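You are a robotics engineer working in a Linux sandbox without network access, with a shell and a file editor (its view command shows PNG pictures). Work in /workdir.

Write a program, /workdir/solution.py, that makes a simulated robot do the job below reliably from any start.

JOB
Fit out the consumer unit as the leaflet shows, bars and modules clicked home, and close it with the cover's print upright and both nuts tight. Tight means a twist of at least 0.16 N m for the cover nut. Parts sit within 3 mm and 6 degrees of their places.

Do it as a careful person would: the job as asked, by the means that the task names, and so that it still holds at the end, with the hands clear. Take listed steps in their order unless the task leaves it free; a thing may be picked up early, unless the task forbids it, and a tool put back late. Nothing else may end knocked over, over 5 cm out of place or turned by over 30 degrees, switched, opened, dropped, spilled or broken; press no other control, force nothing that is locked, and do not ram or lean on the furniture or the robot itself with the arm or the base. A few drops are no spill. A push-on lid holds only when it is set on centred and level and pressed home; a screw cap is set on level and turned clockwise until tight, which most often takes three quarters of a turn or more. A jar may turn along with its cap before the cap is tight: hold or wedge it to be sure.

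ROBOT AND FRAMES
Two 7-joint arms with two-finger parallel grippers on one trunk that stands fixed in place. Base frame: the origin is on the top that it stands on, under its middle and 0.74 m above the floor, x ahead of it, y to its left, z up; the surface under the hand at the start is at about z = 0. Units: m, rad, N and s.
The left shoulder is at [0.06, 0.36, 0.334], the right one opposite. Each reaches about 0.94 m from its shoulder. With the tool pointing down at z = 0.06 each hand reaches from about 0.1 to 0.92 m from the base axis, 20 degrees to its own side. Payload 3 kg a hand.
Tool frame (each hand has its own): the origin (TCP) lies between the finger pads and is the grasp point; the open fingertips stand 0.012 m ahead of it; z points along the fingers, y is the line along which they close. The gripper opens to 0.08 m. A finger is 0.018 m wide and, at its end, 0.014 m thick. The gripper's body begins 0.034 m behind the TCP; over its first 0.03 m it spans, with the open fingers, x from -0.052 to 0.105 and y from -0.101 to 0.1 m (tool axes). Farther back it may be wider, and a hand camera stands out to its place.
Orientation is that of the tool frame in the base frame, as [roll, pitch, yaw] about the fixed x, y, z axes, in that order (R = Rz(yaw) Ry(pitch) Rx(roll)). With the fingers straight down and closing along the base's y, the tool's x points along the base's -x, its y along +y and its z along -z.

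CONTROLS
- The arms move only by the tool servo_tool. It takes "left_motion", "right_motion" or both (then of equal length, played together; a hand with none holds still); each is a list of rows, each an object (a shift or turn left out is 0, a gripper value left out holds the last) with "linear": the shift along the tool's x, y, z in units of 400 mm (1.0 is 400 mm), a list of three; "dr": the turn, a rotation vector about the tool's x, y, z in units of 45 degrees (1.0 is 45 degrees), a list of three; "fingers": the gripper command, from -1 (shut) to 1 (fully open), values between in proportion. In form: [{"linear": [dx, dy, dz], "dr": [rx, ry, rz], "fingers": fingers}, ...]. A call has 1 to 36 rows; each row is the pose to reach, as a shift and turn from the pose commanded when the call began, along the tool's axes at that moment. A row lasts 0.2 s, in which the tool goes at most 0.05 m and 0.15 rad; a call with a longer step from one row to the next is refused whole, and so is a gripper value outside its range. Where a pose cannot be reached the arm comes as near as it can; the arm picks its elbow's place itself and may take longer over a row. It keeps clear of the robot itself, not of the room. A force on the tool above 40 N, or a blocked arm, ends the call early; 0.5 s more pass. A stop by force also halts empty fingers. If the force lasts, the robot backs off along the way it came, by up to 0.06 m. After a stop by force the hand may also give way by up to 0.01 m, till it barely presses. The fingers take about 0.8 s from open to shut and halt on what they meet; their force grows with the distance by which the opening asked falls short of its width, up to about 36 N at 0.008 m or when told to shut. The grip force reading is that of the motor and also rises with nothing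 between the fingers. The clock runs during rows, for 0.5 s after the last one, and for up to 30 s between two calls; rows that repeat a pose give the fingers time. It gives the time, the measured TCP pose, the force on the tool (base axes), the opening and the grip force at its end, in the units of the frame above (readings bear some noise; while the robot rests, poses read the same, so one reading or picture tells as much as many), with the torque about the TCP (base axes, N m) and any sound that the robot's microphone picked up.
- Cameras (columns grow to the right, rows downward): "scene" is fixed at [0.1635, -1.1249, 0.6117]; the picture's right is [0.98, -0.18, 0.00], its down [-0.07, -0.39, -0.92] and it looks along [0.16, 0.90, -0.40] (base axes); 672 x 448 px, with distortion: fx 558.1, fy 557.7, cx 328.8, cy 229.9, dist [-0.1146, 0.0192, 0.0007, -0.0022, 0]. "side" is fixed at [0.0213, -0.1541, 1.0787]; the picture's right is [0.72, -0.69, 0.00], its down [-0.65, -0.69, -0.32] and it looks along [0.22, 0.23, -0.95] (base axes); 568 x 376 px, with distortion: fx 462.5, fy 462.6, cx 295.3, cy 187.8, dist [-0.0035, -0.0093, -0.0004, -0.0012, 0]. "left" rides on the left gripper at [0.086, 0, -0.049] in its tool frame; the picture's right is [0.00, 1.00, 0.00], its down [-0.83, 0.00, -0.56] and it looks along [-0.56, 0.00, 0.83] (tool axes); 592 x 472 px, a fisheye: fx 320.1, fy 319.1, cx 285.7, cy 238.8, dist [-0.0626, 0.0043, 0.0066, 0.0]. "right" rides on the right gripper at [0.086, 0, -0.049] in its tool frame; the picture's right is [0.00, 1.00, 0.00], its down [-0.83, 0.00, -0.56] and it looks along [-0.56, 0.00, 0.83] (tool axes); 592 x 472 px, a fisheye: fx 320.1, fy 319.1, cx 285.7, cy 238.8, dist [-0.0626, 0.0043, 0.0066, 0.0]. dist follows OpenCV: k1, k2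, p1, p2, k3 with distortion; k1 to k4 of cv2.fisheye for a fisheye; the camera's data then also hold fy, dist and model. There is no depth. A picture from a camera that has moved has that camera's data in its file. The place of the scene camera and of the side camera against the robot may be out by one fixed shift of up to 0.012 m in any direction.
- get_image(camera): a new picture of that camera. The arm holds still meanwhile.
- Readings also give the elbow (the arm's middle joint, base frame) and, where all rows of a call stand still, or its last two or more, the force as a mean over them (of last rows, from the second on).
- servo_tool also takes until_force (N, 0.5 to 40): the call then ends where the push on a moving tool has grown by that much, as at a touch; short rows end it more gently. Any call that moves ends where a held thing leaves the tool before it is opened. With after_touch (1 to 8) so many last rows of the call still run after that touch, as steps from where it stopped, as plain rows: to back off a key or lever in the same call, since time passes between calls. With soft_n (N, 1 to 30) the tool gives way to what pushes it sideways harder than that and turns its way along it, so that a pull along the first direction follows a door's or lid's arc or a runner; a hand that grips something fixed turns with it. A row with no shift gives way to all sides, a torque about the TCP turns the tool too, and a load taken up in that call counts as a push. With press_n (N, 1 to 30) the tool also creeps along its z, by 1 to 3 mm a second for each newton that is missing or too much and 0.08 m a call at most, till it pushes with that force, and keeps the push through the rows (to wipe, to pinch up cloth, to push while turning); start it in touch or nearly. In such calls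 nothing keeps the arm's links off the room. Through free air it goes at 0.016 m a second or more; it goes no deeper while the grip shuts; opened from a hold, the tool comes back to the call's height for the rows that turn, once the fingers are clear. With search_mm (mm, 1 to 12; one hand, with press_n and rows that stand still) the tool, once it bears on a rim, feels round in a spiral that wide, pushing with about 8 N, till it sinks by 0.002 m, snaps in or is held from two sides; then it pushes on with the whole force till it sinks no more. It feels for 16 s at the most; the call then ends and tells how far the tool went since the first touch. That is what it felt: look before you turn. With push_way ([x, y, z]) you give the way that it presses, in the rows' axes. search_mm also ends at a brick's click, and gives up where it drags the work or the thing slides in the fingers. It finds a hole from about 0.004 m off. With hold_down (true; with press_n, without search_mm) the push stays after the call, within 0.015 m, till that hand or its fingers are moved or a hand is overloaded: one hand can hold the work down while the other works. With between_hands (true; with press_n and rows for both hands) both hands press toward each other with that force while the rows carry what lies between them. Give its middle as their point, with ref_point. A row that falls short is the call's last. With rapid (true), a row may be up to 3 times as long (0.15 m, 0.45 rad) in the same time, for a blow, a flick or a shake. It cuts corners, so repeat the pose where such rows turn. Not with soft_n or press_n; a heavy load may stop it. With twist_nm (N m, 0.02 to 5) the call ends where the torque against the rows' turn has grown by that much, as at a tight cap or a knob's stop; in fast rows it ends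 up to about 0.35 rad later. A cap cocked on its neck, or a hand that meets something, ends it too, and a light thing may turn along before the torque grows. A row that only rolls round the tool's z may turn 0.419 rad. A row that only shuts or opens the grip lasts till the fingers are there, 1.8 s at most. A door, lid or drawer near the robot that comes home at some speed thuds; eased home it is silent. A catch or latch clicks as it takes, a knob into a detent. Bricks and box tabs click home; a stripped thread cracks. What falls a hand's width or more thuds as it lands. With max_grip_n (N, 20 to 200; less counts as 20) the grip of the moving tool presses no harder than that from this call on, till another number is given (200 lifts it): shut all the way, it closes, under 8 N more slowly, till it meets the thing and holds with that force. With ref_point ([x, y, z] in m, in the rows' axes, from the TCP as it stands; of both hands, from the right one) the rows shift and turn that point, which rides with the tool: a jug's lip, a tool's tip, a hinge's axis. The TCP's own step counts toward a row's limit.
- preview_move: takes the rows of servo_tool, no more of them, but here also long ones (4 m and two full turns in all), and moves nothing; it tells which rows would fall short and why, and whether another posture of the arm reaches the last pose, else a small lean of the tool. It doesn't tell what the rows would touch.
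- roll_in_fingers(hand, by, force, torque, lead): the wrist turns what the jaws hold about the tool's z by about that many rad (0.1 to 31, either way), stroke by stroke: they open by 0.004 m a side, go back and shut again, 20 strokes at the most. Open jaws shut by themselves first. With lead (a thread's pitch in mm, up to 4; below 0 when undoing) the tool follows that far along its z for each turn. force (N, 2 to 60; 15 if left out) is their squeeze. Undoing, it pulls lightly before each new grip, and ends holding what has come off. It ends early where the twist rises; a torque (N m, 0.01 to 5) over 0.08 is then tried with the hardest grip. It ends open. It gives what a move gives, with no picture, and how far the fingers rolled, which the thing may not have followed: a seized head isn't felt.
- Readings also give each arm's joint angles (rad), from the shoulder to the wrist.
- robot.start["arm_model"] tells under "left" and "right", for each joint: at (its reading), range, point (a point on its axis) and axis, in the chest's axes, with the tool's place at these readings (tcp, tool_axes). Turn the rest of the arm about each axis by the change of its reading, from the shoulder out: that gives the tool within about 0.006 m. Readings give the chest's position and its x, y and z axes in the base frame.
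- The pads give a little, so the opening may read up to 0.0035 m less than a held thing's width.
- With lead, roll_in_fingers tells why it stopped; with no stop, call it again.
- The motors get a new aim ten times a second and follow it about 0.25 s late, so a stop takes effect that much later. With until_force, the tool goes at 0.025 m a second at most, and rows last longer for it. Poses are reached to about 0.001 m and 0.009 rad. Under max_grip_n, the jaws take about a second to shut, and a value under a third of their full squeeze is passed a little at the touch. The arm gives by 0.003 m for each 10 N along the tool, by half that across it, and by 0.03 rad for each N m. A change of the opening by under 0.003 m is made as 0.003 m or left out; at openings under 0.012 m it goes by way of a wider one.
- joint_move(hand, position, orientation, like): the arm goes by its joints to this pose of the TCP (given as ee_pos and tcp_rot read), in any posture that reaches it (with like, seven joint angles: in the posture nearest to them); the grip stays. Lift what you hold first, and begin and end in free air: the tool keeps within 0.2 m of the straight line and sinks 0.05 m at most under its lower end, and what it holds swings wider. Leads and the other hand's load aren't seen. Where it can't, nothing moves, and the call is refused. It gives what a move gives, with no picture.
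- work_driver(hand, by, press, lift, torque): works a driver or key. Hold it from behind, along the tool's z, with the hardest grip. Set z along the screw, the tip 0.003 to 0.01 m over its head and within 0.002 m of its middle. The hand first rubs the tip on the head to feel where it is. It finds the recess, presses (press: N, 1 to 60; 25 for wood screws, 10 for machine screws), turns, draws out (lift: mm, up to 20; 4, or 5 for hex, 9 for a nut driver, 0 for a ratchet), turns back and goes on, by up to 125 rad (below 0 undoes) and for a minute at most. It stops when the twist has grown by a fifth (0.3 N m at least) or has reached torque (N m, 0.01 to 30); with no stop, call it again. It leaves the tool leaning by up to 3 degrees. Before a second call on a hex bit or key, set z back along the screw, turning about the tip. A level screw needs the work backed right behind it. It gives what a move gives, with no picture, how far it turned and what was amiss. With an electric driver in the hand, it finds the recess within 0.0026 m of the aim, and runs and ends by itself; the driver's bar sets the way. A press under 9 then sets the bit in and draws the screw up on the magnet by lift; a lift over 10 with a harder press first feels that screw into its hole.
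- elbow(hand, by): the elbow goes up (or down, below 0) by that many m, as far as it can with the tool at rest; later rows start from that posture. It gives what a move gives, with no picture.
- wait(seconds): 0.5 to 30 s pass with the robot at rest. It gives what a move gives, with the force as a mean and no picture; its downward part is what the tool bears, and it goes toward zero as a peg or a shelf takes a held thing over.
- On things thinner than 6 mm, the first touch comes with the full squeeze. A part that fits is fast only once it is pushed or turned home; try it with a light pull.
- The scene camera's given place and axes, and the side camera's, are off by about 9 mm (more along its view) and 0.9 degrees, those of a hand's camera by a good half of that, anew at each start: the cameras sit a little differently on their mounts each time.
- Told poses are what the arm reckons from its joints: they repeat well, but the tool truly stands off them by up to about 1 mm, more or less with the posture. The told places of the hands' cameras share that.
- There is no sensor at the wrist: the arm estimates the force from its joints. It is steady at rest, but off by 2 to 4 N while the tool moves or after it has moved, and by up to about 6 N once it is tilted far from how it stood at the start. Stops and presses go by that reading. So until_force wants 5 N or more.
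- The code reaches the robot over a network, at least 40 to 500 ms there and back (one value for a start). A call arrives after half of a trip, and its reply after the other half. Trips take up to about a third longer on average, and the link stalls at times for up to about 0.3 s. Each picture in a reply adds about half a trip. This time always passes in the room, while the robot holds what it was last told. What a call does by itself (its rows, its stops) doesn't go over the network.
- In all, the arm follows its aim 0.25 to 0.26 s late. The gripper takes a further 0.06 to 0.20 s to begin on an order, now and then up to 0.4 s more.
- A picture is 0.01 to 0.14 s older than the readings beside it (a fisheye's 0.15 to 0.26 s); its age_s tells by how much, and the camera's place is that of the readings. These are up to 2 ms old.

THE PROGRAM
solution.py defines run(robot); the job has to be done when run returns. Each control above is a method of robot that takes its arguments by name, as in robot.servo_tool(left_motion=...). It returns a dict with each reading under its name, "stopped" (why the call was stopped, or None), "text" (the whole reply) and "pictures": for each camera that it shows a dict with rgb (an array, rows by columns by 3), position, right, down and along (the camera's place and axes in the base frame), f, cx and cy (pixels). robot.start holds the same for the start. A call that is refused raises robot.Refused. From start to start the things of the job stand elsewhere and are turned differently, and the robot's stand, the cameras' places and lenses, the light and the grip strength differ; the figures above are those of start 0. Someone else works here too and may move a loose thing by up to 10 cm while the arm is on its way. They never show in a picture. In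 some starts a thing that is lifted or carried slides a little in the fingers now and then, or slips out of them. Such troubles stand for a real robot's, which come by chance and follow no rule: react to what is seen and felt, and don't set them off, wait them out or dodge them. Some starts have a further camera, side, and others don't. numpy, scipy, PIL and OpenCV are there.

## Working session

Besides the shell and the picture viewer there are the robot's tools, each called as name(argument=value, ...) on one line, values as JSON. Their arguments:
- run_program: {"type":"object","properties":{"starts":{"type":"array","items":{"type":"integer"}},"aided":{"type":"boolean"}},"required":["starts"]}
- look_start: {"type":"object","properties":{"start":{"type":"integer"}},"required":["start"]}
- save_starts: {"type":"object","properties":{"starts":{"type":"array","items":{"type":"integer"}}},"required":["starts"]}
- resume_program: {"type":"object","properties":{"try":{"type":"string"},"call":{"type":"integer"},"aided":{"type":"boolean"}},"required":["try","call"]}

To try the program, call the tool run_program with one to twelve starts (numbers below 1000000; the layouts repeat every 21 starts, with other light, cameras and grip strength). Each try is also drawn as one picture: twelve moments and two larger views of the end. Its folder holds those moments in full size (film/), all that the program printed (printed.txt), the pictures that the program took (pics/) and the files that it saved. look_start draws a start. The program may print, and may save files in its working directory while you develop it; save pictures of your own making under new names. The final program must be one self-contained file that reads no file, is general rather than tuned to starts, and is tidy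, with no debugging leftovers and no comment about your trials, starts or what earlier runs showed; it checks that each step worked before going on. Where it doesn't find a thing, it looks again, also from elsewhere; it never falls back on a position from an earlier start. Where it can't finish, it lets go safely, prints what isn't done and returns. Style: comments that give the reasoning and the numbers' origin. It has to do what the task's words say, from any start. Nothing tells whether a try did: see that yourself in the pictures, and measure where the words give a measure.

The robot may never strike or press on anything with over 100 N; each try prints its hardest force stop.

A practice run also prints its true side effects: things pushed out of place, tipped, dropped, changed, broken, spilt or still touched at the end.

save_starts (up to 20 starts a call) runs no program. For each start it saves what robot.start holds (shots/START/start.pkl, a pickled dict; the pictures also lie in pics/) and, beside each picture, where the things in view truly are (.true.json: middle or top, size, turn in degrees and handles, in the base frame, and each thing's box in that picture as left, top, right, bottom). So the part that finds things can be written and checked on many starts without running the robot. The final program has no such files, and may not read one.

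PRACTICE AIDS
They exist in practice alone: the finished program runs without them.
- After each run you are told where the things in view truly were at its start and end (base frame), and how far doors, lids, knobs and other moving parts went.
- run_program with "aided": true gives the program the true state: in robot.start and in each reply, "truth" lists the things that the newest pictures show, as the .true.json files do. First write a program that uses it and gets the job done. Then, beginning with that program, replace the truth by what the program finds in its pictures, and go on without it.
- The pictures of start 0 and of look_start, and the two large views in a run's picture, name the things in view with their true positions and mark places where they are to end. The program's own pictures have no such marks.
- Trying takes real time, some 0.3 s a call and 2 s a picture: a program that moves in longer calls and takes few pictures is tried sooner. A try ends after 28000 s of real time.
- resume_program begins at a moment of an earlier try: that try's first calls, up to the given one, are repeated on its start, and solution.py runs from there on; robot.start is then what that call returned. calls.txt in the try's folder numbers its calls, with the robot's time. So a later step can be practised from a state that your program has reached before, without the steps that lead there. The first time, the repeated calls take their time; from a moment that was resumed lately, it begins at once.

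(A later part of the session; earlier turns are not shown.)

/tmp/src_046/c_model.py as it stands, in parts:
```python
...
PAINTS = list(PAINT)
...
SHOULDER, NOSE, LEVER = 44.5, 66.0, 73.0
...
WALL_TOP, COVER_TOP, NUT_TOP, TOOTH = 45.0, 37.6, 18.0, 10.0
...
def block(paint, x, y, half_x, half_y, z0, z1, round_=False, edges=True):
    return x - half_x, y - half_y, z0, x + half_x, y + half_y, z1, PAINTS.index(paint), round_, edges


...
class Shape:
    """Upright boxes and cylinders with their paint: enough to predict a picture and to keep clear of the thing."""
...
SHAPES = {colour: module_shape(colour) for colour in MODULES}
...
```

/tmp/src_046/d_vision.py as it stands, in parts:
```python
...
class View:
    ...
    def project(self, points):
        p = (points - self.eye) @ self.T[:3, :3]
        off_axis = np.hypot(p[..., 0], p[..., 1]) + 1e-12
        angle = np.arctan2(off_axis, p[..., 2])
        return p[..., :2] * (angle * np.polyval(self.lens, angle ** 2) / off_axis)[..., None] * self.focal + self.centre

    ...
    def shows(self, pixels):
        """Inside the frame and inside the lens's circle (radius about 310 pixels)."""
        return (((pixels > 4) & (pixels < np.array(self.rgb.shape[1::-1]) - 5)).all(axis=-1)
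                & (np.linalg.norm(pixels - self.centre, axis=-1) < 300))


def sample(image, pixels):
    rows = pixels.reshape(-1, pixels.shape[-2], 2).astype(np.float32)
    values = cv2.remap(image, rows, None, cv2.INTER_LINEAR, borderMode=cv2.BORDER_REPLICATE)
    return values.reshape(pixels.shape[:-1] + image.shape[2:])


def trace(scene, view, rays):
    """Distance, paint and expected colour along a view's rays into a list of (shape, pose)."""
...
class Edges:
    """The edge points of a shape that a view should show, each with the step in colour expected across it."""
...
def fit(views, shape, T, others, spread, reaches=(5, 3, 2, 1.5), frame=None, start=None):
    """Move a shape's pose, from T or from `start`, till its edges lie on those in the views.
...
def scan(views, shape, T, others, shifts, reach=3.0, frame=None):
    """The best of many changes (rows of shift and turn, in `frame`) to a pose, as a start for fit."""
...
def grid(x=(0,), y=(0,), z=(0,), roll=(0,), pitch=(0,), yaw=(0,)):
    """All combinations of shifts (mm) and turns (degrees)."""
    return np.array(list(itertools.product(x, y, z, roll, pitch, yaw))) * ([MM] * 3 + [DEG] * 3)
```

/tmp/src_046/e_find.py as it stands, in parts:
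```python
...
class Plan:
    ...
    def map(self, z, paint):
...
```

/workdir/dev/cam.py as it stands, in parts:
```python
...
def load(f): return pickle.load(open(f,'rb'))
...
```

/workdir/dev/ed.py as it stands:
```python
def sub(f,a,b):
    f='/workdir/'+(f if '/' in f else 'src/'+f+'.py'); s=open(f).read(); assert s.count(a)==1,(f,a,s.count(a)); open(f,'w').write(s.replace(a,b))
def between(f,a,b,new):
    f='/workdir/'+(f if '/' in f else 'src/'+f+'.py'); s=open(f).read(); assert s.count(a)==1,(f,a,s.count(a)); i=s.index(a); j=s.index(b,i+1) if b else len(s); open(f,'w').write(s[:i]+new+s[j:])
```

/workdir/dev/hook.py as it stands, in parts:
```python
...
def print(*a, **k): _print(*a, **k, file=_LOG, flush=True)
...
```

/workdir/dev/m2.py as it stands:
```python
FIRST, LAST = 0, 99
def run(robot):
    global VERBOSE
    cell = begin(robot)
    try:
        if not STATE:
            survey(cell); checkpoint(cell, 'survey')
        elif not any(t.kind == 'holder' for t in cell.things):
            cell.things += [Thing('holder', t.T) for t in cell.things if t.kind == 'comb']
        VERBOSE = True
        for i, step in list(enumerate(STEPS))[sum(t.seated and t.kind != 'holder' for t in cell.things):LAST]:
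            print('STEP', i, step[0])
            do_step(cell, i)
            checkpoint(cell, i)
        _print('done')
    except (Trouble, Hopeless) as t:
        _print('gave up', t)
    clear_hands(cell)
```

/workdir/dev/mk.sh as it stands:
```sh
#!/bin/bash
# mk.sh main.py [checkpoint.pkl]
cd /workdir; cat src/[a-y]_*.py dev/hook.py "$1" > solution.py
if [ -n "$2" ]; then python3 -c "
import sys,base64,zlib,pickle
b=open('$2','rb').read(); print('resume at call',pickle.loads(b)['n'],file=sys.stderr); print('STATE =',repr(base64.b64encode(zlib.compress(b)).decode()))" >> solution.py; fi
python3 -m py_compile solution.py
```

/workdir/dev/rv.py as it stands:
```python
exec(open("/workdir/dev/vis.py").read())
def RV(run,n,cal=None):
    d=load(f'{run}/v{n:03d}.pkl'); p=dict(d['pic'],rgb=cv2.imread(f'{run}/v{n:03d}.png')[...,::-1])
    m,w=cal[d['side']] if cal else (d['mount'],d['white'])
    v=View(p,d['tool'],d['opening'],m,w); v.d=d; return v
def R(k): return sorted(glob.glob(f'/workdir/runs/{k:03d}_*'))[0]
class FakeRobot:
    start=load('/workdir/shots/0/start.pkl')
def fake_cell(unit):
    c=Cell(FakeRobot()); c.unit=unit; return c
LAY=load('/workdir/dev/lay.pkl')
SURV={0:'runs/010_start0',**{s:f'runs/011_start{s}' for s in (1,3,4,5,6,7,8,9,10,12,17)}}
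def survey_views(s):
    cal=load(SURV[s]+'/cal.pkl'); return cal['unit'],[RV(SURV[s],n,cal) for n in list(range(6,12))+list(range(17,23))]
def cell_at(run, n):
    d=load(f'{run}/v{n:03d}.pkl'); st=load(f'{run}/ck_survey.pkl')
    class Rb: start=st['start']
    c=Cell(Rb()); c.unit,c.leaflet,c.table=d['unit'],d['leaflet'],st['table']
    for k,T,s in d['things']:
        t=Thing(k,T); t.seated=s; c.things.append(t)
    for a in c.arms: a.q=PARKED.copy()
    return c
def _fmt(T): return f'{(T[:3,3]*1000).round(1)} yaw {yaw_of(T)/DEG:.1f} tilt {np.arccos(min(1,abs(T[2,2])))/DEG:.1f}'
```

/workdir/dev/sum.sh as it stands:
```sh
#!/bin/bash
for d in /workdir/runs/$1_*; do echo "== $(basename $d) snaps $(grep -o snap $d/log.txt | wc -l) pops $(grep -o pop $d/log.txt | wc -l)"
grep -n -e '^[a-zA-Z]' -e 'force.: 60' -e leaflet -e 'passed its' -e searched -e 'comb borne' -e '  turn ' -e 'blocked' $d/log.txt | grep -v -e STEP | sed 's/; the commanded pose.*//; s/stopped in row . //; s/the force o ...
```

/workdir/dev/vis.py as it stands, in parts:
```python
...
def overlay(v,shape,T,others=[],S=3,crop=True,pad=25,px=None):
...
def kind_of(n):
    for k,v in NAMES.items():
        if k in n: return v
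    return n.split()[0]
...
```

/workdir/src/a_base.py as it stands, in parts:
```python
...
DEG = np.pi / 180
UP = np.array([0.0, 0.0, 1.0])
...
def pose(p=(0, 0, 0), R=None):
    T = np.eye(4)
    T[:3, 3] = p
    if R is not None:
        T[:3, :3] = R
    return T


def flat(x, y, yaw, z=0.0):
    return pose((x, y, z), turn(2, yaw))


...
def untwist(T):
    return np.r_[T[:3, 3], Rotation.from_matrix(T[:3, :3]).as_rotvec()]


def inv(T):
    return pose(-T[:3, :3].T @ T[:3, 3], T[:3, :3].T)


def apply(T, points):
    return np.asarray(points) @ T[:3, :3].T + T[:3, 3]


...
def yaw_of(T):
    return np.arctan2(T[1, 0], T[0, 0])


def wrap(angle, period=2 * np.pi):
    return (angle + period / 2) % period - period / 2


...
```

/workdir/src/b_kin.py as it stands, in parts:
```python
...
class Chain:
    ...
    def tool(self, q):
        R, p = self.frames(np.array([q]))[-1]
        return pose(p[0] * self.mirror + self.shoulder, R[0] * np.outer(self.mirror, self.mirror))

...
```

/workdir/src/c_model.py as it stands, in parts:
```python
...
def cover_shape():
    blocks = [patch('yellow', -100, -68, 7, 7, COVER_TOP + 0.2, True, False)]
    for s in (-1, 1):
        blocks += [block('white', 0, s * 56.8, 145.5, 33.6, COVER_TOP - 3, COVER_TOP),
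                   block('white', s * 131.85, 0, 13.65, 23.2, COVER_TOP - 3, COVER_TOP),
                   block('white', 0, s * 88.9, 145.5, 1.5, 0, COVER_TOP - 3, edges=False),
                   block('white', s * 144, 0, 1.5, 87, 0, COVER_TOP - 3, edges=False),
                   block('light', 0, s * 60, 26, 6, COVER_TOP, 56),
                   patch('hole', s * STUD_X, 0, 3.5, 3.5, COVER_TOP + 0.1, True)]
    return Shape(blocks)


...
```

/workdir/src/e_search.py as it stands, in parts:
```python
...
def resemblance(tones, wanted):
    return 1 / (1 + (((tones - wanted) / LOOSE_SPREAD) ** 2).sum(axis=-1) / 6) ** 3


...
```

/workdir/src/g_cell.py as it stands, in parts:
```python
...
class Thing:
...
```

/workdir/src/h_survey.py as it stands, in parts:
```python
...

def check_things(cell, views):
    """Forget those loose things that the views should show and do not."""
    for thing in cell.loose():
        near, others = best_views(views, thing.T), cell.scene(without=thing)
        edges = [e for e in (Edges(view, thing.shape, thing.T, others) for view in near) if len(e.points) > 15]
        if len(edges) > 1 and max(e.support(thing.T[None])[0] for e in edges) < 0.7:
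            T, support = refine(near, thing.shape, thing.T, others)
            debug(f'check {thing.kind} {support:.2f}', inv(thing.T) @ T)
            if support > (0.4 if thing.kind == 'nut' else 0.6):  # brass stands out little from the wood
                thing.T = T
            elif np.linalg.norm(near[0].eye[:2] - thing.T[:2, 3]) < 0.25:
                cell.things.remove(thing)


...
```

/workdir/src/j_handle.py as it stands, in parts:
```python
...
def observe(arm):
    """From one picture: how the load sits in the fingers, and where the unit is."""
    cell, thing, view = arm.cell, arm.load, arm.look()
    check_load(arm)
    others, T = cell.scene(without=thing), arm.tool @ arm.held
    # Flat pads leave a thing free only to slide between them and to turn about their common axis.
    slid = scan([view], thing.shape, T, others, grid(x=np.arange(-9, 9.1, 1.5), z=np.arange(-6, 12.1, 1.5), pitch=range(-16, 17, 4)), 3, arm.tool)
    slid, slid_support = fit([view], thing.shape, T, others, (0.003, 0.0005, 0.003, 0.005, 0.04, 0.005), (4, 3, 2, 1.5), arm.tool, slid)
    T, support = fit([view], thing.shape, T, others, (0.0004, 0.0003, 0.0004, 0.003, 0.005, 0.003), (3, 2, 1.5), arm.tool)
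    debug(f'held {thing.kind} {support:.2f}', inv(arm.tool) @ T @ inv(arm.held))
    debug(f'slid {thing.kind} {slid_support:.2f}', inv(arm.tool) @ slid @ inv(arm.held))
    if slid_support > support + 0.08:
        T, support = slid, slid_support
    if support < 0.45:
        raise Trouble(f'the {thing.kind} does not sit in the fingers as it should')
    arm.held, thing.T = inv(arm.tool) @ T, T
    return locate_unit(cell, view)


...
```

```bash
cd /workdir; grep -h 'slid cover' runs/03[5-9]*/log.txt runs/04*/log.txt | awk '{printf "%s/%s/%s  ", $3,$4,$6}'; echo; cat > dev/t70.py <<'E'
exec(open('/workdir/dev/rv.py').read())
ims=[]
for r,n in (('047_start31',88),('047_start31',83)):
    v=RV('runs/'+r,n); d=v.d; k,held=d['load']; T=v.tool@held; c=cell_at('runs/'+r,n)
    print(_fmt(T@pose(SHAPES[k].centre)),[t['centre'] for t in d['truth'] if 'cover' in t['name']])
    ims.append(overlay(v,SHAPES[k],T,[(t.shape,t.T) for t in c.things if t.kind!='cover']+[(SHAPES['unit'],c.unit)],S=1.5,crop=False)[:620,100:800])
cv2.imwrite('view/a.png',np.hstack(ims))
E
python3 dev/t70.py
```

```text
0.80/0.0/-0.6  0.91/0.6/0.6  0.81/0.2/-0.2  0.90/0.3/0.1  0.90/0.6/-0.5  0.85/0.8/-0.5  0.82/0.2/-0.5  0.73/0.3/-0.4  0.73/1.6/-0.5  0.85/1.7/0.1  0.81/2.4/-0.6  0.90/2.5/-0.5  0.83/3.2/-0.7  0.85/0.9/-0.8  0.89/1.9/-1.0  0.82/1.9/-0.3  0.86/1.9/-0.3  0.84/1.2/-0.1  0.85/3.1/-0.9  0.90/2.9/-0.2  0.80/2.2/-0.3  0.85/2.3/-1.1  0.77/2.6/8.7  0.87/0.1/-0.4  0.72/0.4/-2.2  0.89/0.4/1.5  0.77/2.8/-0.5  0.87/2.3/-0.3  0.82/1.9/-0.6  0.86/2.0/-0.1  0.90/1.8/-0.3  0.83/2.1/-0.7  0.68/1.7/-0.5  0.73/2.6/-0.2  
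[359.8  50.2  94.7] yaw -90.0 tilt 0.1 [[0.36, 0.051, 0.094]]
[359.7  50.   94.6] yaw -90.0 tilt 0.1 [[0.36, 0.049, 0.094]]
```

View /workdir/view/a.png

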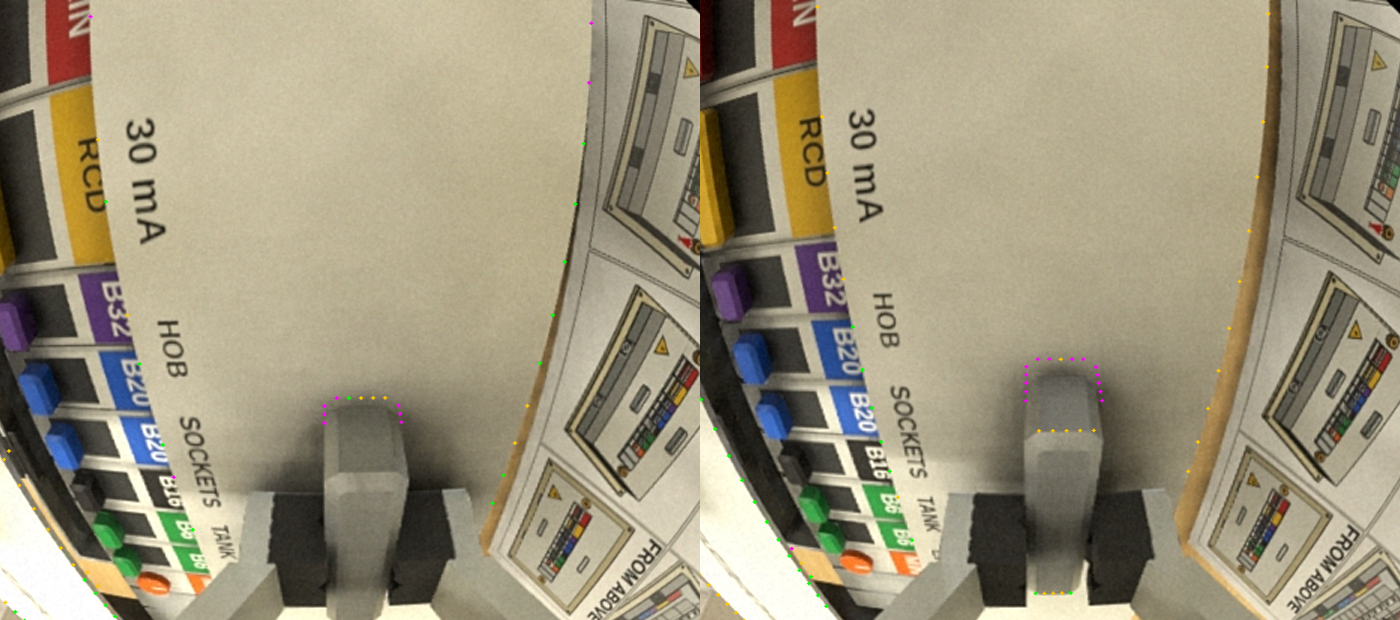

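```bash
cd /workdir; export OMP_NUM_THREADS=1 OPENBLAS_NUM_THREADS=1; cat > dev/t72.py <<'E'
exec(open('/workdir/dev/rv.py').read())
V=[]
for f in sorted(glob.glob('runs/03[5-9]*/v*.pkl')+glob.glob('runs/04*/v*.pkl')):
    d=load(f)
    if d['load'] and d['load'][0]=='cover' and not ('047_start31' in f and int(f[-7:-4])<86):
        v=RV(f[:-9],int(f[-7:-4])); V.append((v,v.tool@d['load'][1],[(SHAPES[k],T) for k,T,_ in d['things'] if k!='cover']+[(SHAPES['unit'],d['unit'])]))
V=V[-22:]
def shape(hl,top,hw=6,paint='light'):
    rows=SHAPES['cover'].rows.copy(); k=rows[:,6]==PAINTS.index('light'); rows[k,0]=-hl; rows[k,3]=hl; rows[k,5]=top; rows[k,6]=PAINTS.index(paint)
    return Shape(rows)
for a in ((26,56),(25,56),(24.5,55.6),(24,55.6),(24.5,55),(24,55),(24.5,55,6,'case'),(24,55,6,'case'),(24.5,55.6,6,'case')):
    S=shape(*a); out=[]
    for v,T,o in V:
        s=scan([v],S,T,o,grid(x=np.arange(-9,9.1,1.5),z=np.arange(-6,12.1,1.5),pitch=range(-16,17,4)),3,v.tool)
        s,sup=fit([v],S,T,o,(0.003,0.0005,0.003,0.005,0.04,0.005),(4,3,2,1.5),v.tool,s)
        out.append(np.r_[untwist(inv(v.tool)@s@inv(T)@v.tool)[[0,2]]*1000,sup])
    out=np.array(out); print(a,out.mean(0).round(2),out.std(0).round(2))
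E
python3 dev/t72.py
```

```text
(26, 56) [ 2.12 -0.47  0.83] [0.57 0.31 0.06]
(25, 56) [ 1.29 -0.47  0.86] [0.46 0.34 0.05]
(24.5, 55.6) [ 0.7  -0.44  0.86] [0.48 0.33 0.05]
(24, 55.6) [ 0.3  -0.44  0.85] [0.65 0.33 0.05]
(24.5, 55) [ 0.72 -0.38  0.87] [0.47 0.31 0.05]
(24, 55) [ 0.26 -0.37  0.86] [0.42 0.32 0.05]
(24.5, 55, 6, 'case') [ 0.7  -0.41  0.81] [0.5  0.33 0.05]
(24, 55, 6, 'case') [ 0.24 -0.4   0.81] [0.42 0.33 0.05]
(24.5, 55.6, 6, 'case') [ 0.68 -0.44  0.81] [0.43 0.31 0.05]
```

```bash
cd /workdir; cat > /tmp/e.py <<'E'
exec(open('/workdir/dev/ed.py').read())
sub('c_model',"block('light', 0, s * 60, 26, 6, COVER_TOP, 56)","block('light', 0, s * 60, 24, 6, COVER_TOP, 55)")
sub('j_handle','''    if support < 0.45:
''','''    if support < 0.45 and len(Edges(view, thing.shape, T, others).points) >= 8:  # over its own colour nothing shows
''')
E
python3 /tmp/e.py; python3 - <<'E'
import glob,re,numpy as np,collections
D=collections.defaultdict(list); S=[]
for f in glob.glob('/workdir/runs/03[6-9]*/log.txt')+glob.glob('/workdir/runs/04*/log.txt'):
    L=open(f).read().splitlines()
    for a,b in zip(L,L[1:]):
        if ' held ' in a and ' slid ' in b:
            h=a.split(' held ')[1].split(); s=b.split()[1:]
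            k=s[0] if s[0] in('inlet','nut','comb','cover','neutral','earth','blank','orange') else 'module'
            v=np.array(s[1:],float); D[k].append(np.r_[float(h[1]),v])
            if v[0]>float(h[1])+0.08 and np.abs(v[1:4]).max()>1.8: S.append(f'{f[14:25]}:{s[0]} {h[1]}>{s[1]} x{s[2]} z{s[4]} p{s[6]}')
for k,v in D.items():
    v=np.array(v); print(k,len(v),'med',np.median(v,0)[[0,1,2,4,6]].round(2),'p90dev',np.percentile(np.abs(v-np.median(v,0)),90,axis=0)[[2,4,6]].round(1),'slid wins',(v[:,1]>v[:,0]+0.08).sum())
print(' | '.join(S))
E
```

```text
neutral 34 med [ 0.84  0.84 -0.15 -0.3   2.  ] p90dev [ 1.   0.7 10.7] slid wins 3
earth 42 med [ 0.86  0.88 -0.2  -0.4   0.  ] p90dev [ 0.8  0.7 15.8] slid wins 5
inlet 66 med [ 0.98  1.   -0.15 -0.1   1.  ] p90dev [0.6 0.6 6. ] slid wins 3
module 250 med [ 0.96  0.96 -0.2   0.   -4.  ] p90dev [0.7 0.4 8. ] slid wins 5
orange 30 med [ 0.94  0.94 -0.1  -0.15 -2.  ] p90dev [ 0.9  0.4 15.8] slid wins 1
blank 60 med [ 0.92  0.92 -0.3  -0.2   2.  ] p90dev [ 0.9  0.9 11.7] slid wins 6
comb 13 med [0.95 0.97 0.1  0.4  1.  ] p90dev [0.4 0.4 8.4] slid wins 0
cover 34 med [ 0.82  0.84  1.85 -0.45 -1.  ] p90dev [1.6 0.9 4.7] slid wins 2
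nut 60 med [ 0.91  0.96 -0.4   0.   -3.  ] p90dev [0.6 0.6 4. ] slid wins 8
044_start13:blank 0.49>1.00 x-0.4 z3.4 p7 | 047_start34:purple 0.38>1.00 x0.0 z7.0 p-15 | 047_start31:inlet 0.48>1.00 x0.6 z2.3 p9 | 047_start31:cover 0.07>0.77 x2.6 z8.7 p-4 | 047_start31:cover 0.55>0.72 x0.4 z-2.2 p4 | 045_start16:blue 0.65>0.95 x0.8 z-2.0 p18 | 045_start16:blue 0.58>0.95 x1.0 z-2.8 p17
```

```bash
cd /workdir; dev/mk.sh dev/m2.py
```

```text
(no output)
```

run_program(starts=[36,37,38,40,28,29], aided=true)

```text
start 36: the program ran to its end; ended at 1727 s after 906 calls; force stops 0; side effects: none; picture: runs/048_start36/film.png
truly, at the start (base frame, m): cable inlet middle [0.229, 0.13, 0.012], turned -59.0 degrees; cable inlet middle [0.192, 0.05, 0.012], turned -113.0 degrees; comb busbar middle [0.485, -0.22, 0.015], turned -90.0 degrees; consumer unit cover middle [0.393, 0.372, 0.028], turned -99.0 degrees; neutral bar middle [0.166, 0.193, 0.011], turned -118.0 degrees; earth bar middle [0.205, 0.464, 0.011], turned -84.0 degrees; red main switch middle [0.386, -0.303, 0.037], turned -98.0 degrees; yellow trip switch middle [0.389, -0.155, 0.037], turned -95.0 degrees; purple marked breaker middle [0.174, -0.247, 0.037], turned -80.0 degrees; blue marked breaker middle [0.246, -0.139, 0.037], turned -94.0 degrees; blue marked breaker middle [0.217, -0.337, 0.037], turned -75.0 degrees; black marked breaker middle [0.288, -0.25, 0.037], turned -97.0 degrees; green marked breaker middle [0.335, -0.45, 0.037], turned -83.0 degrees; green marked breaker middle [0.143, -0.113, 0.037], turned -88.0 degrees; stair timer module middle [0.404, -0.23, 0.035], turned -85.0 degrees; blank module middle [0.408, -0.354, 0.033], turned -90.0 degrees
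truly, at the end (base frame, m): cable inlet middle [0.271, -0.01, 0.033], turned -90.0 degrees; cable inlet middle [0.272, 0.11, 0.033], turned -90.0 degrees; comb busbar middle [0.323, 0.049, 0.067], turned -90.0 degrees; consumer unit cover middle [0.36, 0.05, 0.073], turned -90.0 degrees; neutral bar middle [0.422, 0.11, 0.036], turned -90.0 degrees; earth bar middle [0.422, -0.01, 0.036], turned -90.0 degrees; red main switch middle [0.36, 0.149, 0.059], turned -90.0 degrees; yellow trip switch middle [0.36, 0.113, 0.059], turned -90.0 degrees; purple marked breaker middle [0.36, 0.086, 0.059], turned -90.0 degrees; blue marked breaker middle [0.36, 0.068, 0.059], turned -90.0 degrees; blue marked breaker middle [0.36, 0.05, 0.059], turned -90.0 degrees; black marked breaker middle [0.36, 0.032, 0.059], turned -90.0 degrees; green marked breaker middle [0.36, -0.004, 0.059], turned -90.0 degrees; green marked breaker middle [0.36, 0.014, 0.059], turned -90.0 degrees; stair timer module middle [0.36, -0.022, 0.057], turned -90.0 degrees; blank module middle [0.36, -0.04, 0.055], turned -90.0 degrees
done

start 37: the program ran to its end; ended at 1845 s after 908 calls; force stops 0; side effects: none; picture: runs/048_start37/film.png
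truly, at the start (base frame, m): cable inlet middle [0.175, 0.044, 0.012], turned -74.0 degrees; cable inlet middle [0.223, -0.015, 0.012], turned -118.0 degrees; comb busbar middle [0.485, -0.27, 0.015], turned -90.0 degrees; consumer unit cover middle [0.436, 0.38, 0.028], turned -107.0 degrees; neutral bar middle [0.243, 0.173, 0.011], turned -114.0 degrees; earth bar middle [0.192, 0.413, 0.011], turned -118.0 degrees; red main switch middle [0.397, -0.336, 0.037], turned -92.0 degrees; yellow trip switch middle [0.397, -0.22, 0.037], turned -108.0 degrees; purple marked breaker middle [0.177, -0.22, 0.037], turned -125.0 degrees; blue marked breaker middle [0.197, -0.129, 0.037], turned -103.0 degrees; blue marked breaker middle [0.284, -0.371, 0.037], turned -108.0 degrees; black marked breaker middle [0.276, -0.202, 0.037], turned -72.0 degrees; green marked breaker middle [0.264, -0.48, 0.037], turned -109.0 degrees; green marked breaker middle [0.272, -0.296, 0.037], turned -95.0 degrees; stair timer module middle [0.409, -0.281, 0.035], turned -88.0 degrees; blank module middle [0.391, -0.396, 0.033], turned -99.0 degrees
truly, at the end (base frame, m): cable inlet middle [0.271, -0.06, 0.033], turned -90.0 degrees; cable inlet middle [0.272, 0.06, 0.033], turned -90.0 degrees; comb busbar middle [0.324, -0.001, 0.067], turned 90.0 degrees; consumer unit cover middle [0.36, -0.001, 0.073], turned -90.0 degrees; neutral bar middle [0.422, 0.06, 0.036], turned -90.0 degrees; earth bar middle [0.422, -0.06, 0.036], turned 90.0 degrees; red main switch middle [0.36, 0.099, 0.059], turned -90.0 degrees; yellow trip switch middle [0.36, 0.063, 0.059], turned -90.0 degrees; purple marked breaker middle [0.36, 0.036, 0.059], turned -90.0 degrees; blue marked breaker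 middle [0.36, 0.018, 0.059], turned -90.0 degrees; blue marked breaker middle [0.36, 0.0, 0.059], turned -90.0 degrees; black marked breaker middle [0.36, -0.018, 0.059], turned -90.0 degrees; green marked breaker middle [0.36, -0.054, 0.059], turned -90.0 degrees; green marked breaker middle [0.36, -0.036, 0.059], turned -90.0 degrees; stair timer module middle [0.36, -0.072, 0.057], turned -90.0 degrees; blank module middle [0.36, -0.108, 0.055], turned -90.0 degrees
done

start 38: the simulator could not run this start; take another

start 40: the program ran to its end; ended at 2747 s after 1467 calls; force stops 0; side effects: none; picture: runs/048_start40/film.png
truly, at the start (base frame, m): cable inlet middle [0.214, 0.066, 0.012], turned -123.0 degrees; cable inlet middle [0.228, -0.045, 0.012], turned -112.0 degrees; comb busbar middle [0.485, -0.22, 0.015], turned -90.0 degrees; consumer unit cover middle [0.386, 0.378, 0.028], turned -89.0 degrees; neutral bar middle [0.234, 0.214, 0.011], turned -80.0 degrees; earth bar middle [0.218, 0.363, 0.011], turned -61.0 degrees; red main switch middle [0.401, -0.286, 0.037], turned -96.0 degrees; yellow trip switch middle [0.394, -0.15, 0.037], turned -82.0 degrees; purple marked breaker middle [0.262, -0.302, 0.037], turned -78.0 degrees; blue marked breaker middle [0.192, -0.116, 0.037], turned -94.0 degrees; blue marked breaker middle [0.285, -0.356, 0.037], turned -94.0 degrees; black marked breaker middle [0.193, -0.243, 0.037], turned -85.0 degrees; green marked breaker middle [0.303, -0.438, 0.037], turned -90.0 degrees; green marked breaker middle [0.263, -0.182, 0.037], turned -82.0 degrees; stair timer module middle [0.38, -0.234, 0.035], turned -91.0 degrees; blank module middle [0.406, -0.344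, 0.033], turned -84.0 degrees
truly, at the end (base frame, m): cable inlet middle [0.271, 0.11, 0.033], turned -90.0 degrees; cable inlet middle [0.272, -0.01, 0.033], turned -90.0 degrees; comb busbar middle [0.323, 0.049, 0.067], turned 90.0 degrees; consumer unit cover middle [0.36, 0.049, 0.073], turned -90.0 degrees; neutral bar middle [0.422, 0.11, 0.036], turned 90.0 degrees; earth bar middle [0.422, -0.01, 0.036], turned -90.0 degrees; red main switch middle [0.36, 0.149, 0.059], turned -90.0 degrees; yellow trip switch middle [0.36, 0.113, 0.059], turned -90.0 degrees; purple marked breaker middle [0.36, 0.086, 0.059], turned -90.0 degrees; blue marked breaker middle [0.36, 0.068, 0.059], turned -90.0 degrees; blue marked breaker middle [0.36, 0.05, 0.059], turned -90.0 degrees; black marked breaker middle [0.36, 0.032, 0.059], turned -90.0 degrees; green marked breaker middle [0.36, -0.004, 0.059], turned -90.0 degrees; green marked breaker middle [0.36, 0.014, 0.059], turned -90.0 degrees; stair timer module middle [0.36, -0.022, 0.057], turned -90.0 degrees; blank module middle [0.36, -0.04, 0.055], turned -90.0 degrees
done

start 28: the program ran to its end; ended at 2140 s after 1050 calls; force stops 0; side effects: none; picture: runs/048_start28/film.png
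truly, at the start (base frame, m): cable inlet middle [0.165, 0.02, 0.012], turned -55.0 degrees; cable inlet middle [0.211, 0.028, 0.012], turned -93.0 degrees; comb busbar middle [0.485, -0.22, 0.015], turned -90.0 degrees; consumer unit cover middle [0.391, 0.407, 0.028], turned -87.0 degrees; neutral bar middle [0.257, 0.255, 0.011], turned -105.0 degrees; earth bar middle [0.173, 0.373, 0.011], turned -80.0 degrees; red main switch middle [0.386, -0.303, 0.037], turned -86.0 degrees; yellow trip switch middle [0.394, -0.147, 0.037], turned -67.0 degrees; purple marked breaker middle [0.226, -0.309, 0.037], turned -93.0 degrees; blue marked breaker middle [0.195, -0.093, 0.037], turned -121.0 degrees; blue marked breaker middle [0.285, -0.349, 0.037], turned -89.0 degrees; black marked breaker middle [0.146, -0.228, 0.037], turned -110.0 degrees; green marked breaker middle [0.251, -0.397, 0.037], turned -95.0 degrees; green marked breaker middle [0.25, -0.205, 0.037], turned -85.0 degrees; stair timer module middle [0.406, -0.249, 0.035], turned -77.0 degrees; blank module middle [0.408, -0.355, 0.033], turned -91.0 degrees
truly, at the end (base frame, m): cable inlet middle [0.272, -0.01, 0.033], turned -90.0 degrees; cable inlet middle [0.271, 0.11, 0.033], turned -90.0 degrees; comb busbar middle [0.324, 0.049, 0.067], turned 90.0 degrees; consumer unit cover middle [0.36, 0.05, 0.073], turned -90.0 degrees; neutral bar middle [0.422, 0.11, 0.036], turned -90.0 degrees; earth bar middle [0.422, -0.01, 0.036], turned -90.0 degrees; red main switch middle [0.36, 0.149, 0.059], turned -90.0 degrees; yellow trip switch middle [0.36, 0.113, 0.059], turned -90.0 degrees; purple marked breaker middle [0.36, 0.086, 0.059], turned -90.0 degrees; blue marked breaker middle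 [0.36, 0.068, 0.059], turned -90.0 degrees; blue marked breaker middle [0.36, 0.05, 0.059], turned -90.0 degrees; black marked breaker middle [0.36, 0.032, 0.059], turned -90.0 degrees; green marked breaker middle [0.36, -0.004, 0.059], turned -90.0 degrees; green marked breaker middle [0.36, 0.014, 0.059], turned -90.0 degrees; stair timer module middle [0.36, -0.022, 0.057], turned -90.0 degrees; blank module middle [0.36, -0.04, 0.055], turned -90.0 degrees
done

start 29: the program ran to its end; ended at 2038 s after 1046 calls; force stops 0; side effects: none; picture: runs/048_start29/film.png
truly, at the start (base frame, m): cable inlet middle [0.181, 0.03, 0.012], turned -77.0 degrees; cable inlet middle [0.207, -0.084, 0.012], turned -114.0 degrees; comb busbar middle [0.485, -0.32, 0.015], turned -90.0 degrees; consumer unit cover middle [0.386, 0.335, 0.028], turned -91.0 degrees; neutral bar middle [0.202, 0.127, 0.011], turned -68.0 degrees; earth bar middle [0.139, 0.228, 0.011], turned -51.0 degrees; red main switch middle [0.41, -0.407, 0.037], turned -85.0 degrees; yellow trip switch middle [0.416, -0.244, 0.037], turned -110.0 degrees; purple marked breaker middle [0.227, -0.403, 0.037], turned -77.0 degrees; blue marked breaker middle [0.204, -0.184, 0.037], turned -63.0 degrees; blue marked breaker middle [0.29, -0.445, 0.037], turned -89.0 degrees; black marked breaker middle [0.163, -0.245, 0.037], turned -103.0 degrees; green marked breaker middle [0.238, -0.504, 0.037], turned -54.0 degrees; green marked breaker middle [0.22, -0.3, 0.037], turned -102.0 degrees; stair timer module middle [0.4, -0.307, 0.035], turned -79.0 degrees; blank module middle [0.402, -0.459, 0.033], turned -87.0 degrees
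truly, at the end (base frame, m): cable inlet middle [0.271, 0.01, 0.033], turned -90.0 degrees; cable inlet middle [0.272, -0.11, 0.033], turned -90.0 degrees; comb busbar middle [0.324, -0.051, 0.067], turned 90.0 degrees; consumer unit cover middle [0.361, -0.05, 0.073], turned -90.0 degrees; neutral bar middle [0.422, 0.01, 0.036], turned -90.0 degrees; earth bar middle [0.422, -0.11, 0.036], turned -90.0 degrees; red main switch middle [0.36, 0.049, 0.059], turned -90.0 degrees; yellow trip switch middle [0.36, 0.013, 0.059], turned -90.0 degrees; purple marked breaker middle [0.36, -0.014, 0.059], turned -90.0 degrees; blue marked breaker middle [0.36, -0.032, 0.059], turned -90.0 degrees; blue marked breaker middle [0.36, -0.05, 0.059], turned -90.0 degrees; black marked breaker middle [0.36, -0.068, 0.059], turned -90.0 degrees; green marked breaker middle [0.36, -0.086, 0.059], turned -90.0 degrees; green marked breaker middle [0.36, -0.104, 0.059], turned -90.0 degrees; stair timer module middle [0.36, -0.122, 0.057], turned -90.0 degrees; blank module middle [0.36, -0.14, 0.055], turned -90.0 degrees
done
```

```bash
cd /workdir; dev/sum.sh 048 130 2>/dev/null | grep -v -e leaflet -e 'force.: 60' -e 'comb borne'; ls runs/048_start38 2>/dev/null | head -3; tail -3 runs/048_start38/log.txt
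```

```text
== 048_start28 snaps 13 pops 0
100:inlet: the inlet is not down in its place
103:   turn inlet left cost 8 w 0.014 [271.7 -10.4  35.9] yaw 90.3 tilt 0.9 -> [200.  150.   14.6] yaw 90.1 tilt 0.0 
== 048_start29 snaps 13 pops 0
51:inlet: the fingers did not close on the inlet as they should
54:   turn inlet right cost 148 w 0.014 [ 161.6 -116.3   21.1] yaw -120.6 tilt 45.0 -> [200.  147.5  43.2] yaw -90.1 tilt 30.0 
57:inlet: the fingers did not close on the inlet as they should
== 048_start36 snaps 13 pops 0
== 048_start37 snaps 13 pops 0
== 048_start38 snaps 10 pops 1
77:earth: the earth does not go in
137:earth: the earth does not go in
340:green: (left hand): the held thing left the tool
349:   turn blank right cost 43 w 0.045 [ 302.1 -261.3   21.2] yaw 87.4 tilt 30.0 -> [ 281.  -160.4   63. ] yaw 119.8 tilt 60.0 
359:green: (right hand): the held thing left the tool
== 048_start40 snaps 13 pops 0
8:neutral: the fingers did not close on the neutral as they should
25:neutral: (right hand): the held thing left the tool
28:   turn neutral left cost 128 w 0.022 [215.4 209.3  22.1] yaw -75.6 tilt 30.0 -> [175. 160.  43.] yaw 90.2 tilt 60.0 
30:neutral: the neutral has slipped out of the fingers
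46:neutral: stopped (left hand): the held thing left the tool
57:neutral: (left hand): the held thing left the tool
60:   turn neutral left cost 122 w 0.022 [454.3 563.2  18.9] yaw -39.4 tilt 30.0 -> [160.4 181.   76. ] yaw 30.2 tilt 60.0 
63:   turn neutral left cost 33 w 0.014 [153.  169.8  73. ] yaw -59.8 tilt 45.0 -> [180.  250.1  17. ] yaw -179.8 tilt 45.0 
218:blue: the blue does not go in
284:green: (left hand): the held thing left the tool
ck_0.pkl
ck_1.pkl
ck_10.pkl
   check green 0.52 0.0 -0.1 -0.1 -0 -0 -0
   examine green 1.06 0.60 [ 0.397 -0.308  0.036] [0. 0. 1.] 
   check green 0.52 0.0 -0.1 -0.1 -0 -0 -1
```

```bash
cd /workdir; wc -l runs/048_start38/log.txt; sed -n 336,372p runs/048_start38/log.txt | sed 's/  */ /g' | cut -c1-140; grep -n 'while ' src/*.py | grep -v '"""' | grep -v '#.*while' | cut -c1-150; ps aux | grep -c python
```

```text
8648 runs/048_start38/log.txt
STEP 11 green
 shift green left cost 32 [ 281.9 -344.4 61.6] yaw 93.7 tilt 15.0 [ 250. -150. 0.] yaw -90.2 tilt 0.0 
 v67 sight green 0.92 0.5 -0.0 -0.0 0 -0 6
 [1247] servo l 281.7 -338.2 126.0 F 1 0 -2 w7.9 the held thing left the tool; the commanded pose is now the measured o
green: stopped in row 5 (left hand): the held thing left the tool; the commanded pose is now the measured one
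 v68 v69 v70 suspects 0.10 [0.36 0.1 0.04] 0.50 [ 0.3 -0.29 0.01] 0.38 [ 0.43 -0.31 0.01] 0.14 [ 0.37 -0.31 0.07] 
 v71 v72 v73 v74 v75 check blank 0.46 -4.9 5.3 -0.1 0 0 -180
 examine green 1.56 0.90 [ 0.301 -0.288 0.009] [ 1. 0. -0.] 
 examine blank 1.77 0.89 [ 0.301 -0.291 0.009] [ 1. 0. -0.01] 
 examine green 0.94 0.63 [ 0.398 -0.308 0.036] [-0. 0. 1.] 
 v76 v77 v78 v79 v80 examine green 1.00 0.61 [ 0.398 -0.308 0.036] [ 0. -0. 1.] 
 v81 v82 v83 v84 v85 examine green 1.14 0.62 [ 0.398 -0.308 0.036] [-0. 0. 1.] 
 check green 0.63 -0.1 0.0 -0.1 0 0 -3
 turn blank right cost 43 w 0.045 [ 302.1 -261.3 21.2] yaw 87.4 tilt 30.0 -> [ 281. -160.4 63. ] yaw 119.8 tilt 60.0 
 v86 sight blank 0.89 -0.0 -0.2 -0.1 0 -0 0
 !! joint_move was refused: it found no way there; nothing moved
 !! joint_move was refused: it found no way there; nothing moved
 [1457] servo r 280.6 -160.0 62.8 F -3 2 2 w44.4 touch
 v87 v88 v89 suspects 0.10 [0.36 0.1 0.04] 0.39 [ 0.27 -0.15 0.01] 0.39 [ 0.4 -0.31 0.07] 
 v90 v91 v92 v93 v94 examine blank 1.36 0.73 [ 0.275 -0.15 0.033] [-0. -0. 1.] 
 choice right cost 13 q [ 0.1 -0.3 0. 2.9 0. 0.5 -1.3] [ 397.3 -310.4 58.8] yaw -99.7 tilt 0.1 
 v95 sight green 0.64 0.2 -0.3 0.1 0 -0 -4
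 [1528] servo r 396.5 -310.5 113.4 F 0 2 -1 w13.9 the held thing left the tool; the commanded pose is now the measured o
green: stopped in row 5 (right hand): the held thing left the tool; the commanded pose is now the measured one
 v96 v97 v98 suspects 0.10 [0.36 0.1 0.04] 0.36 [ 0.39 -0.31 0.01] 0.16 [ 0.27 -0.16 0.07] 
 v99 v100 v101 v102 v103 examine green 1.06 0.60 [ 0.397 -0.308 0.036] [0. 0. 1.] 
 check green 0.52 0.0 -0.1 -0.1 -0 -0 -1
 examine green 1.06 0.60 [ 0.397 -0.308 0.036] [-0. 0. 1.] 
 check green 0.52 0.0 -0.1 -0.1 -0 -0 -0
 examine green 1.06 0.60 [ 0.397 -0.308 0.036] [0. 0. 1.] 
 check green 0.52 0.0 -0.1 -0.1 -0 -0 -1
 examine green 1.06 0.60 [ 0.397 -0.308 0.036] [0. 0. 1.] 
 check green 0.52 0.0 -0.1 -0.1 -0 -0 -1
 examine green 1.06 0.60 [ 0.397 -0.308 0.036] [0. 0. 1.] 
 check green 0.52 0.0 -0.1 -0.1 -0 -0 -1
 examine green 1.06 0.60 [ 0.397 -0.308 0.036] [0. 0. 1.] 
 check green 0.52 0.0 -0.1 -0.1 -0 -0 -1
src/e_find.py:70:        while scores.max() > 0:
src/f_arm.py:104:        while ahead:
src/h_survey.py:202:    while len(found) < 4 and covered.max() > 0.04:
src/h_survey.py:266:            while len(close) > 1 and missing(cell) and examine(cell, close, middle, half, hints):
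src/h_survey.py:276:    while cell.last_seen and missing(cell):
src/y_run.py:71:        while done < len(STEPS):
2
```

```bash
cd /workdir; export OMP_NUM_THREADS=1 OPENBLAS_NUM_THREADS=1; head -380 runs/048_start38/log.txt > /tmp/l && cp /tmp/l runs/048_start38/log.txt; cat > /tmp/e.py <<'E'
exec(open('/workdir/dev/ed.py').read())
sub('h_survey','''def check_things(cell, views):''','''def label_scores(views, module, others):
    """For each kind of the same width and either way round, (how well a standing module's nose looks like it, kind, pose)."""
    spots = apply(module.T, grid(range(-6, 7, 2), range(-20, 21, 2), (NOSE,))[:, :3])
    sights = []
    for view in views:
        pixels = view.project(spots)
        rays = view.rays(pixels)
        bare = view.shows(pixels) & (trace(others + [view.hand], view, rays)[0] > np.linalg.norm(spots - view.eye, axis=1))
        if bare.mean() > 0.9 and np.linalg.norm(spots[0] - view.eye) < 0.33:
            sights.append((view, rays[bare], sample(view.tones, pixels[None, bare])[0]))
    return [(np.mean([resemblance(tones, trace([(SHAPES[kind], T)], view, rays)[2]).mean() for view, rays, tones in sights]), kind, T)
            for kind in MODULES for T in (module.T, module.T @ flat(0, 0, np.pi))
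            if sights and SHAPES[kind].size[0] == module.shape.size[0]]


def check_things(cell, views):''')
E
python3 /tmp/e.py; cat > dev/t73.py <<'E'
exec(open('/workdir/dev/rv.py').read())
import multiprocessing as mp, random
cv2.setNumThreads(1)
def one(f):
    d=load(f); out=[]
    if not d.get('truth') or not d['things'] or d['load']: return out
    v=RV(f[:-9],int(f[-7:-4])); things=[Thing(k,T) for k,T,s in d['things']]
    for t,(_,_,s) in zip(things,d['things']):
        if s or t.kind not in MODULES or t.T[2,2]<0.99: continue
        tr=[r for r in d['truth'] if np.linalg.norm(np.array(r['centre'])[:2]-t.T[:2,3])<0.003 and r.get('tilt',0)<3 and abs(wrap(r['yaw']*DEG-yaw_of(t.T)))<0.1]
        if not tr: continue
        S=label_scores([v],t,[(o.shape,o.T) for o in things if o is not t])
        if not S: continue
        k=kind_of(tr[0]['name']); own=[a for a,kk,T in S if kk==k][0]
        oth=max((a,kk,i%2) for i,(a,kk,T) in enumerate(S) if kk!=k or (i%2 and k!='blank'))
        out.append((k,own,*oth,f[5:-4],np.linalg.norm(v.eye-t.T[:3,3]-UP*0.066),t.kind))
    return out
if __name__=='__main__':
    F=sorted(glob.glob('runs/03[5-9]*/v*.pkl')+glob.glob('runs/04*/v*.pkl')); random.seed(1); F=random.sample(F,1800)+glob.glob('runs/048_start38/v0[89]*.pkl')
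    with mp.Pool(2) as P: R_=[r for o in P.map(one,F,20) for r in o]
    for k in MODULES:
        r=sorted([x for x in R_ if x[0]==k],key=lambda x:x[1]-x[2]); m=np.array([x[1]-x[2] for x in r])
        print(k,len(r),'own %.2f'%np.median([x[1] for x in r]),'margin pct0/1/10/50',np.percentile(m,[0,1,10,50]).round(2),[(x[3],x[4],x[5],round(x[6],2)) for x in r[:2]])
    print([(x[0],round(x[1]-x[2],2)) for x in R_ if x[0]!=x[-1]])
E
timeout 550 python3 dev/t73.py
```

```text
red 56 own 0.54 margin pct0/1/10/50 [0.07 0.08 0.14 0.2 ] [('yellow', 0, '044_start13/v039', np.float64(0.12)), ('yellow', 0, '045_start15/v224', np.float64(0.19))]
yellow 120 own 0.57 margin pct0/1/10/50 [0.06 0.1  0.16 0.22] [('red', 0, '045_start15/v119', np.float64(0.17)), ('red', 0, '043_start11/v143', np.float64(0.28))]
purple 56 own 0.58 margin pct0/1/10/50 [-0.07 -0.03  0.08  0.2 ] [('blank', 1, '045_start15/v209', np.float64(0.3)), ('black', 0, '044_start12/v073', np.float64(0.3))]
blue 195 own 0.53 margin pct0/1/10/50 [-0.06  0.    0.05  0.17] [('blank', 1, '045_start15/v105', np.float64(0.32)), ('blank', 1, '045_start16/v121', np.float64(0.28))]
black 138 own 0.73 margin pct0/1/10/50 [-0.    0.03  0.11  0.21] [('blank', 1, '036_start6/v041', np.float64(0.22)), ('blank', 1, '044_start12/v082', np.float64(0.26))]
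green 276 own 0.51 margin pct0/1/10/50 [-0.03  0.02  0.06  0.16] [('blank', 1, '045_start15/v105', np.float64(0.31)), ('blank', 1, '045_start15/v119', np.float64(0.31))]
orange 191 own 0.49 margin pct0/1/10/50 [-0.11 -0.03  0.09  0.16] [('blank', 1, '048_start40/v064', np.float64(0.28)), ('blank', 1, '048_start40/v082', np.float64(0.3))]
blank 144 own 0.97 margin pct0/1/10/50 [0.28 0.31 0.46 0.54] [('black', 0, '047_start34/v059', np.float64(0.23)), ('black', 0, '042_start9/v166', np.float64(0.23))]
[('green', np.float32(0.03)), ('blank', np.float32(0.55)), ('blank', np.float32(0.5)), ('blank', np.float32(0.56)), ('blank', np.float32(0.57)), ('green', np.float32(0.03)), ('blank', np.float32(0.57)), ('green', np.float32(0.02)), ('blank', np.float32(0.55))]
```

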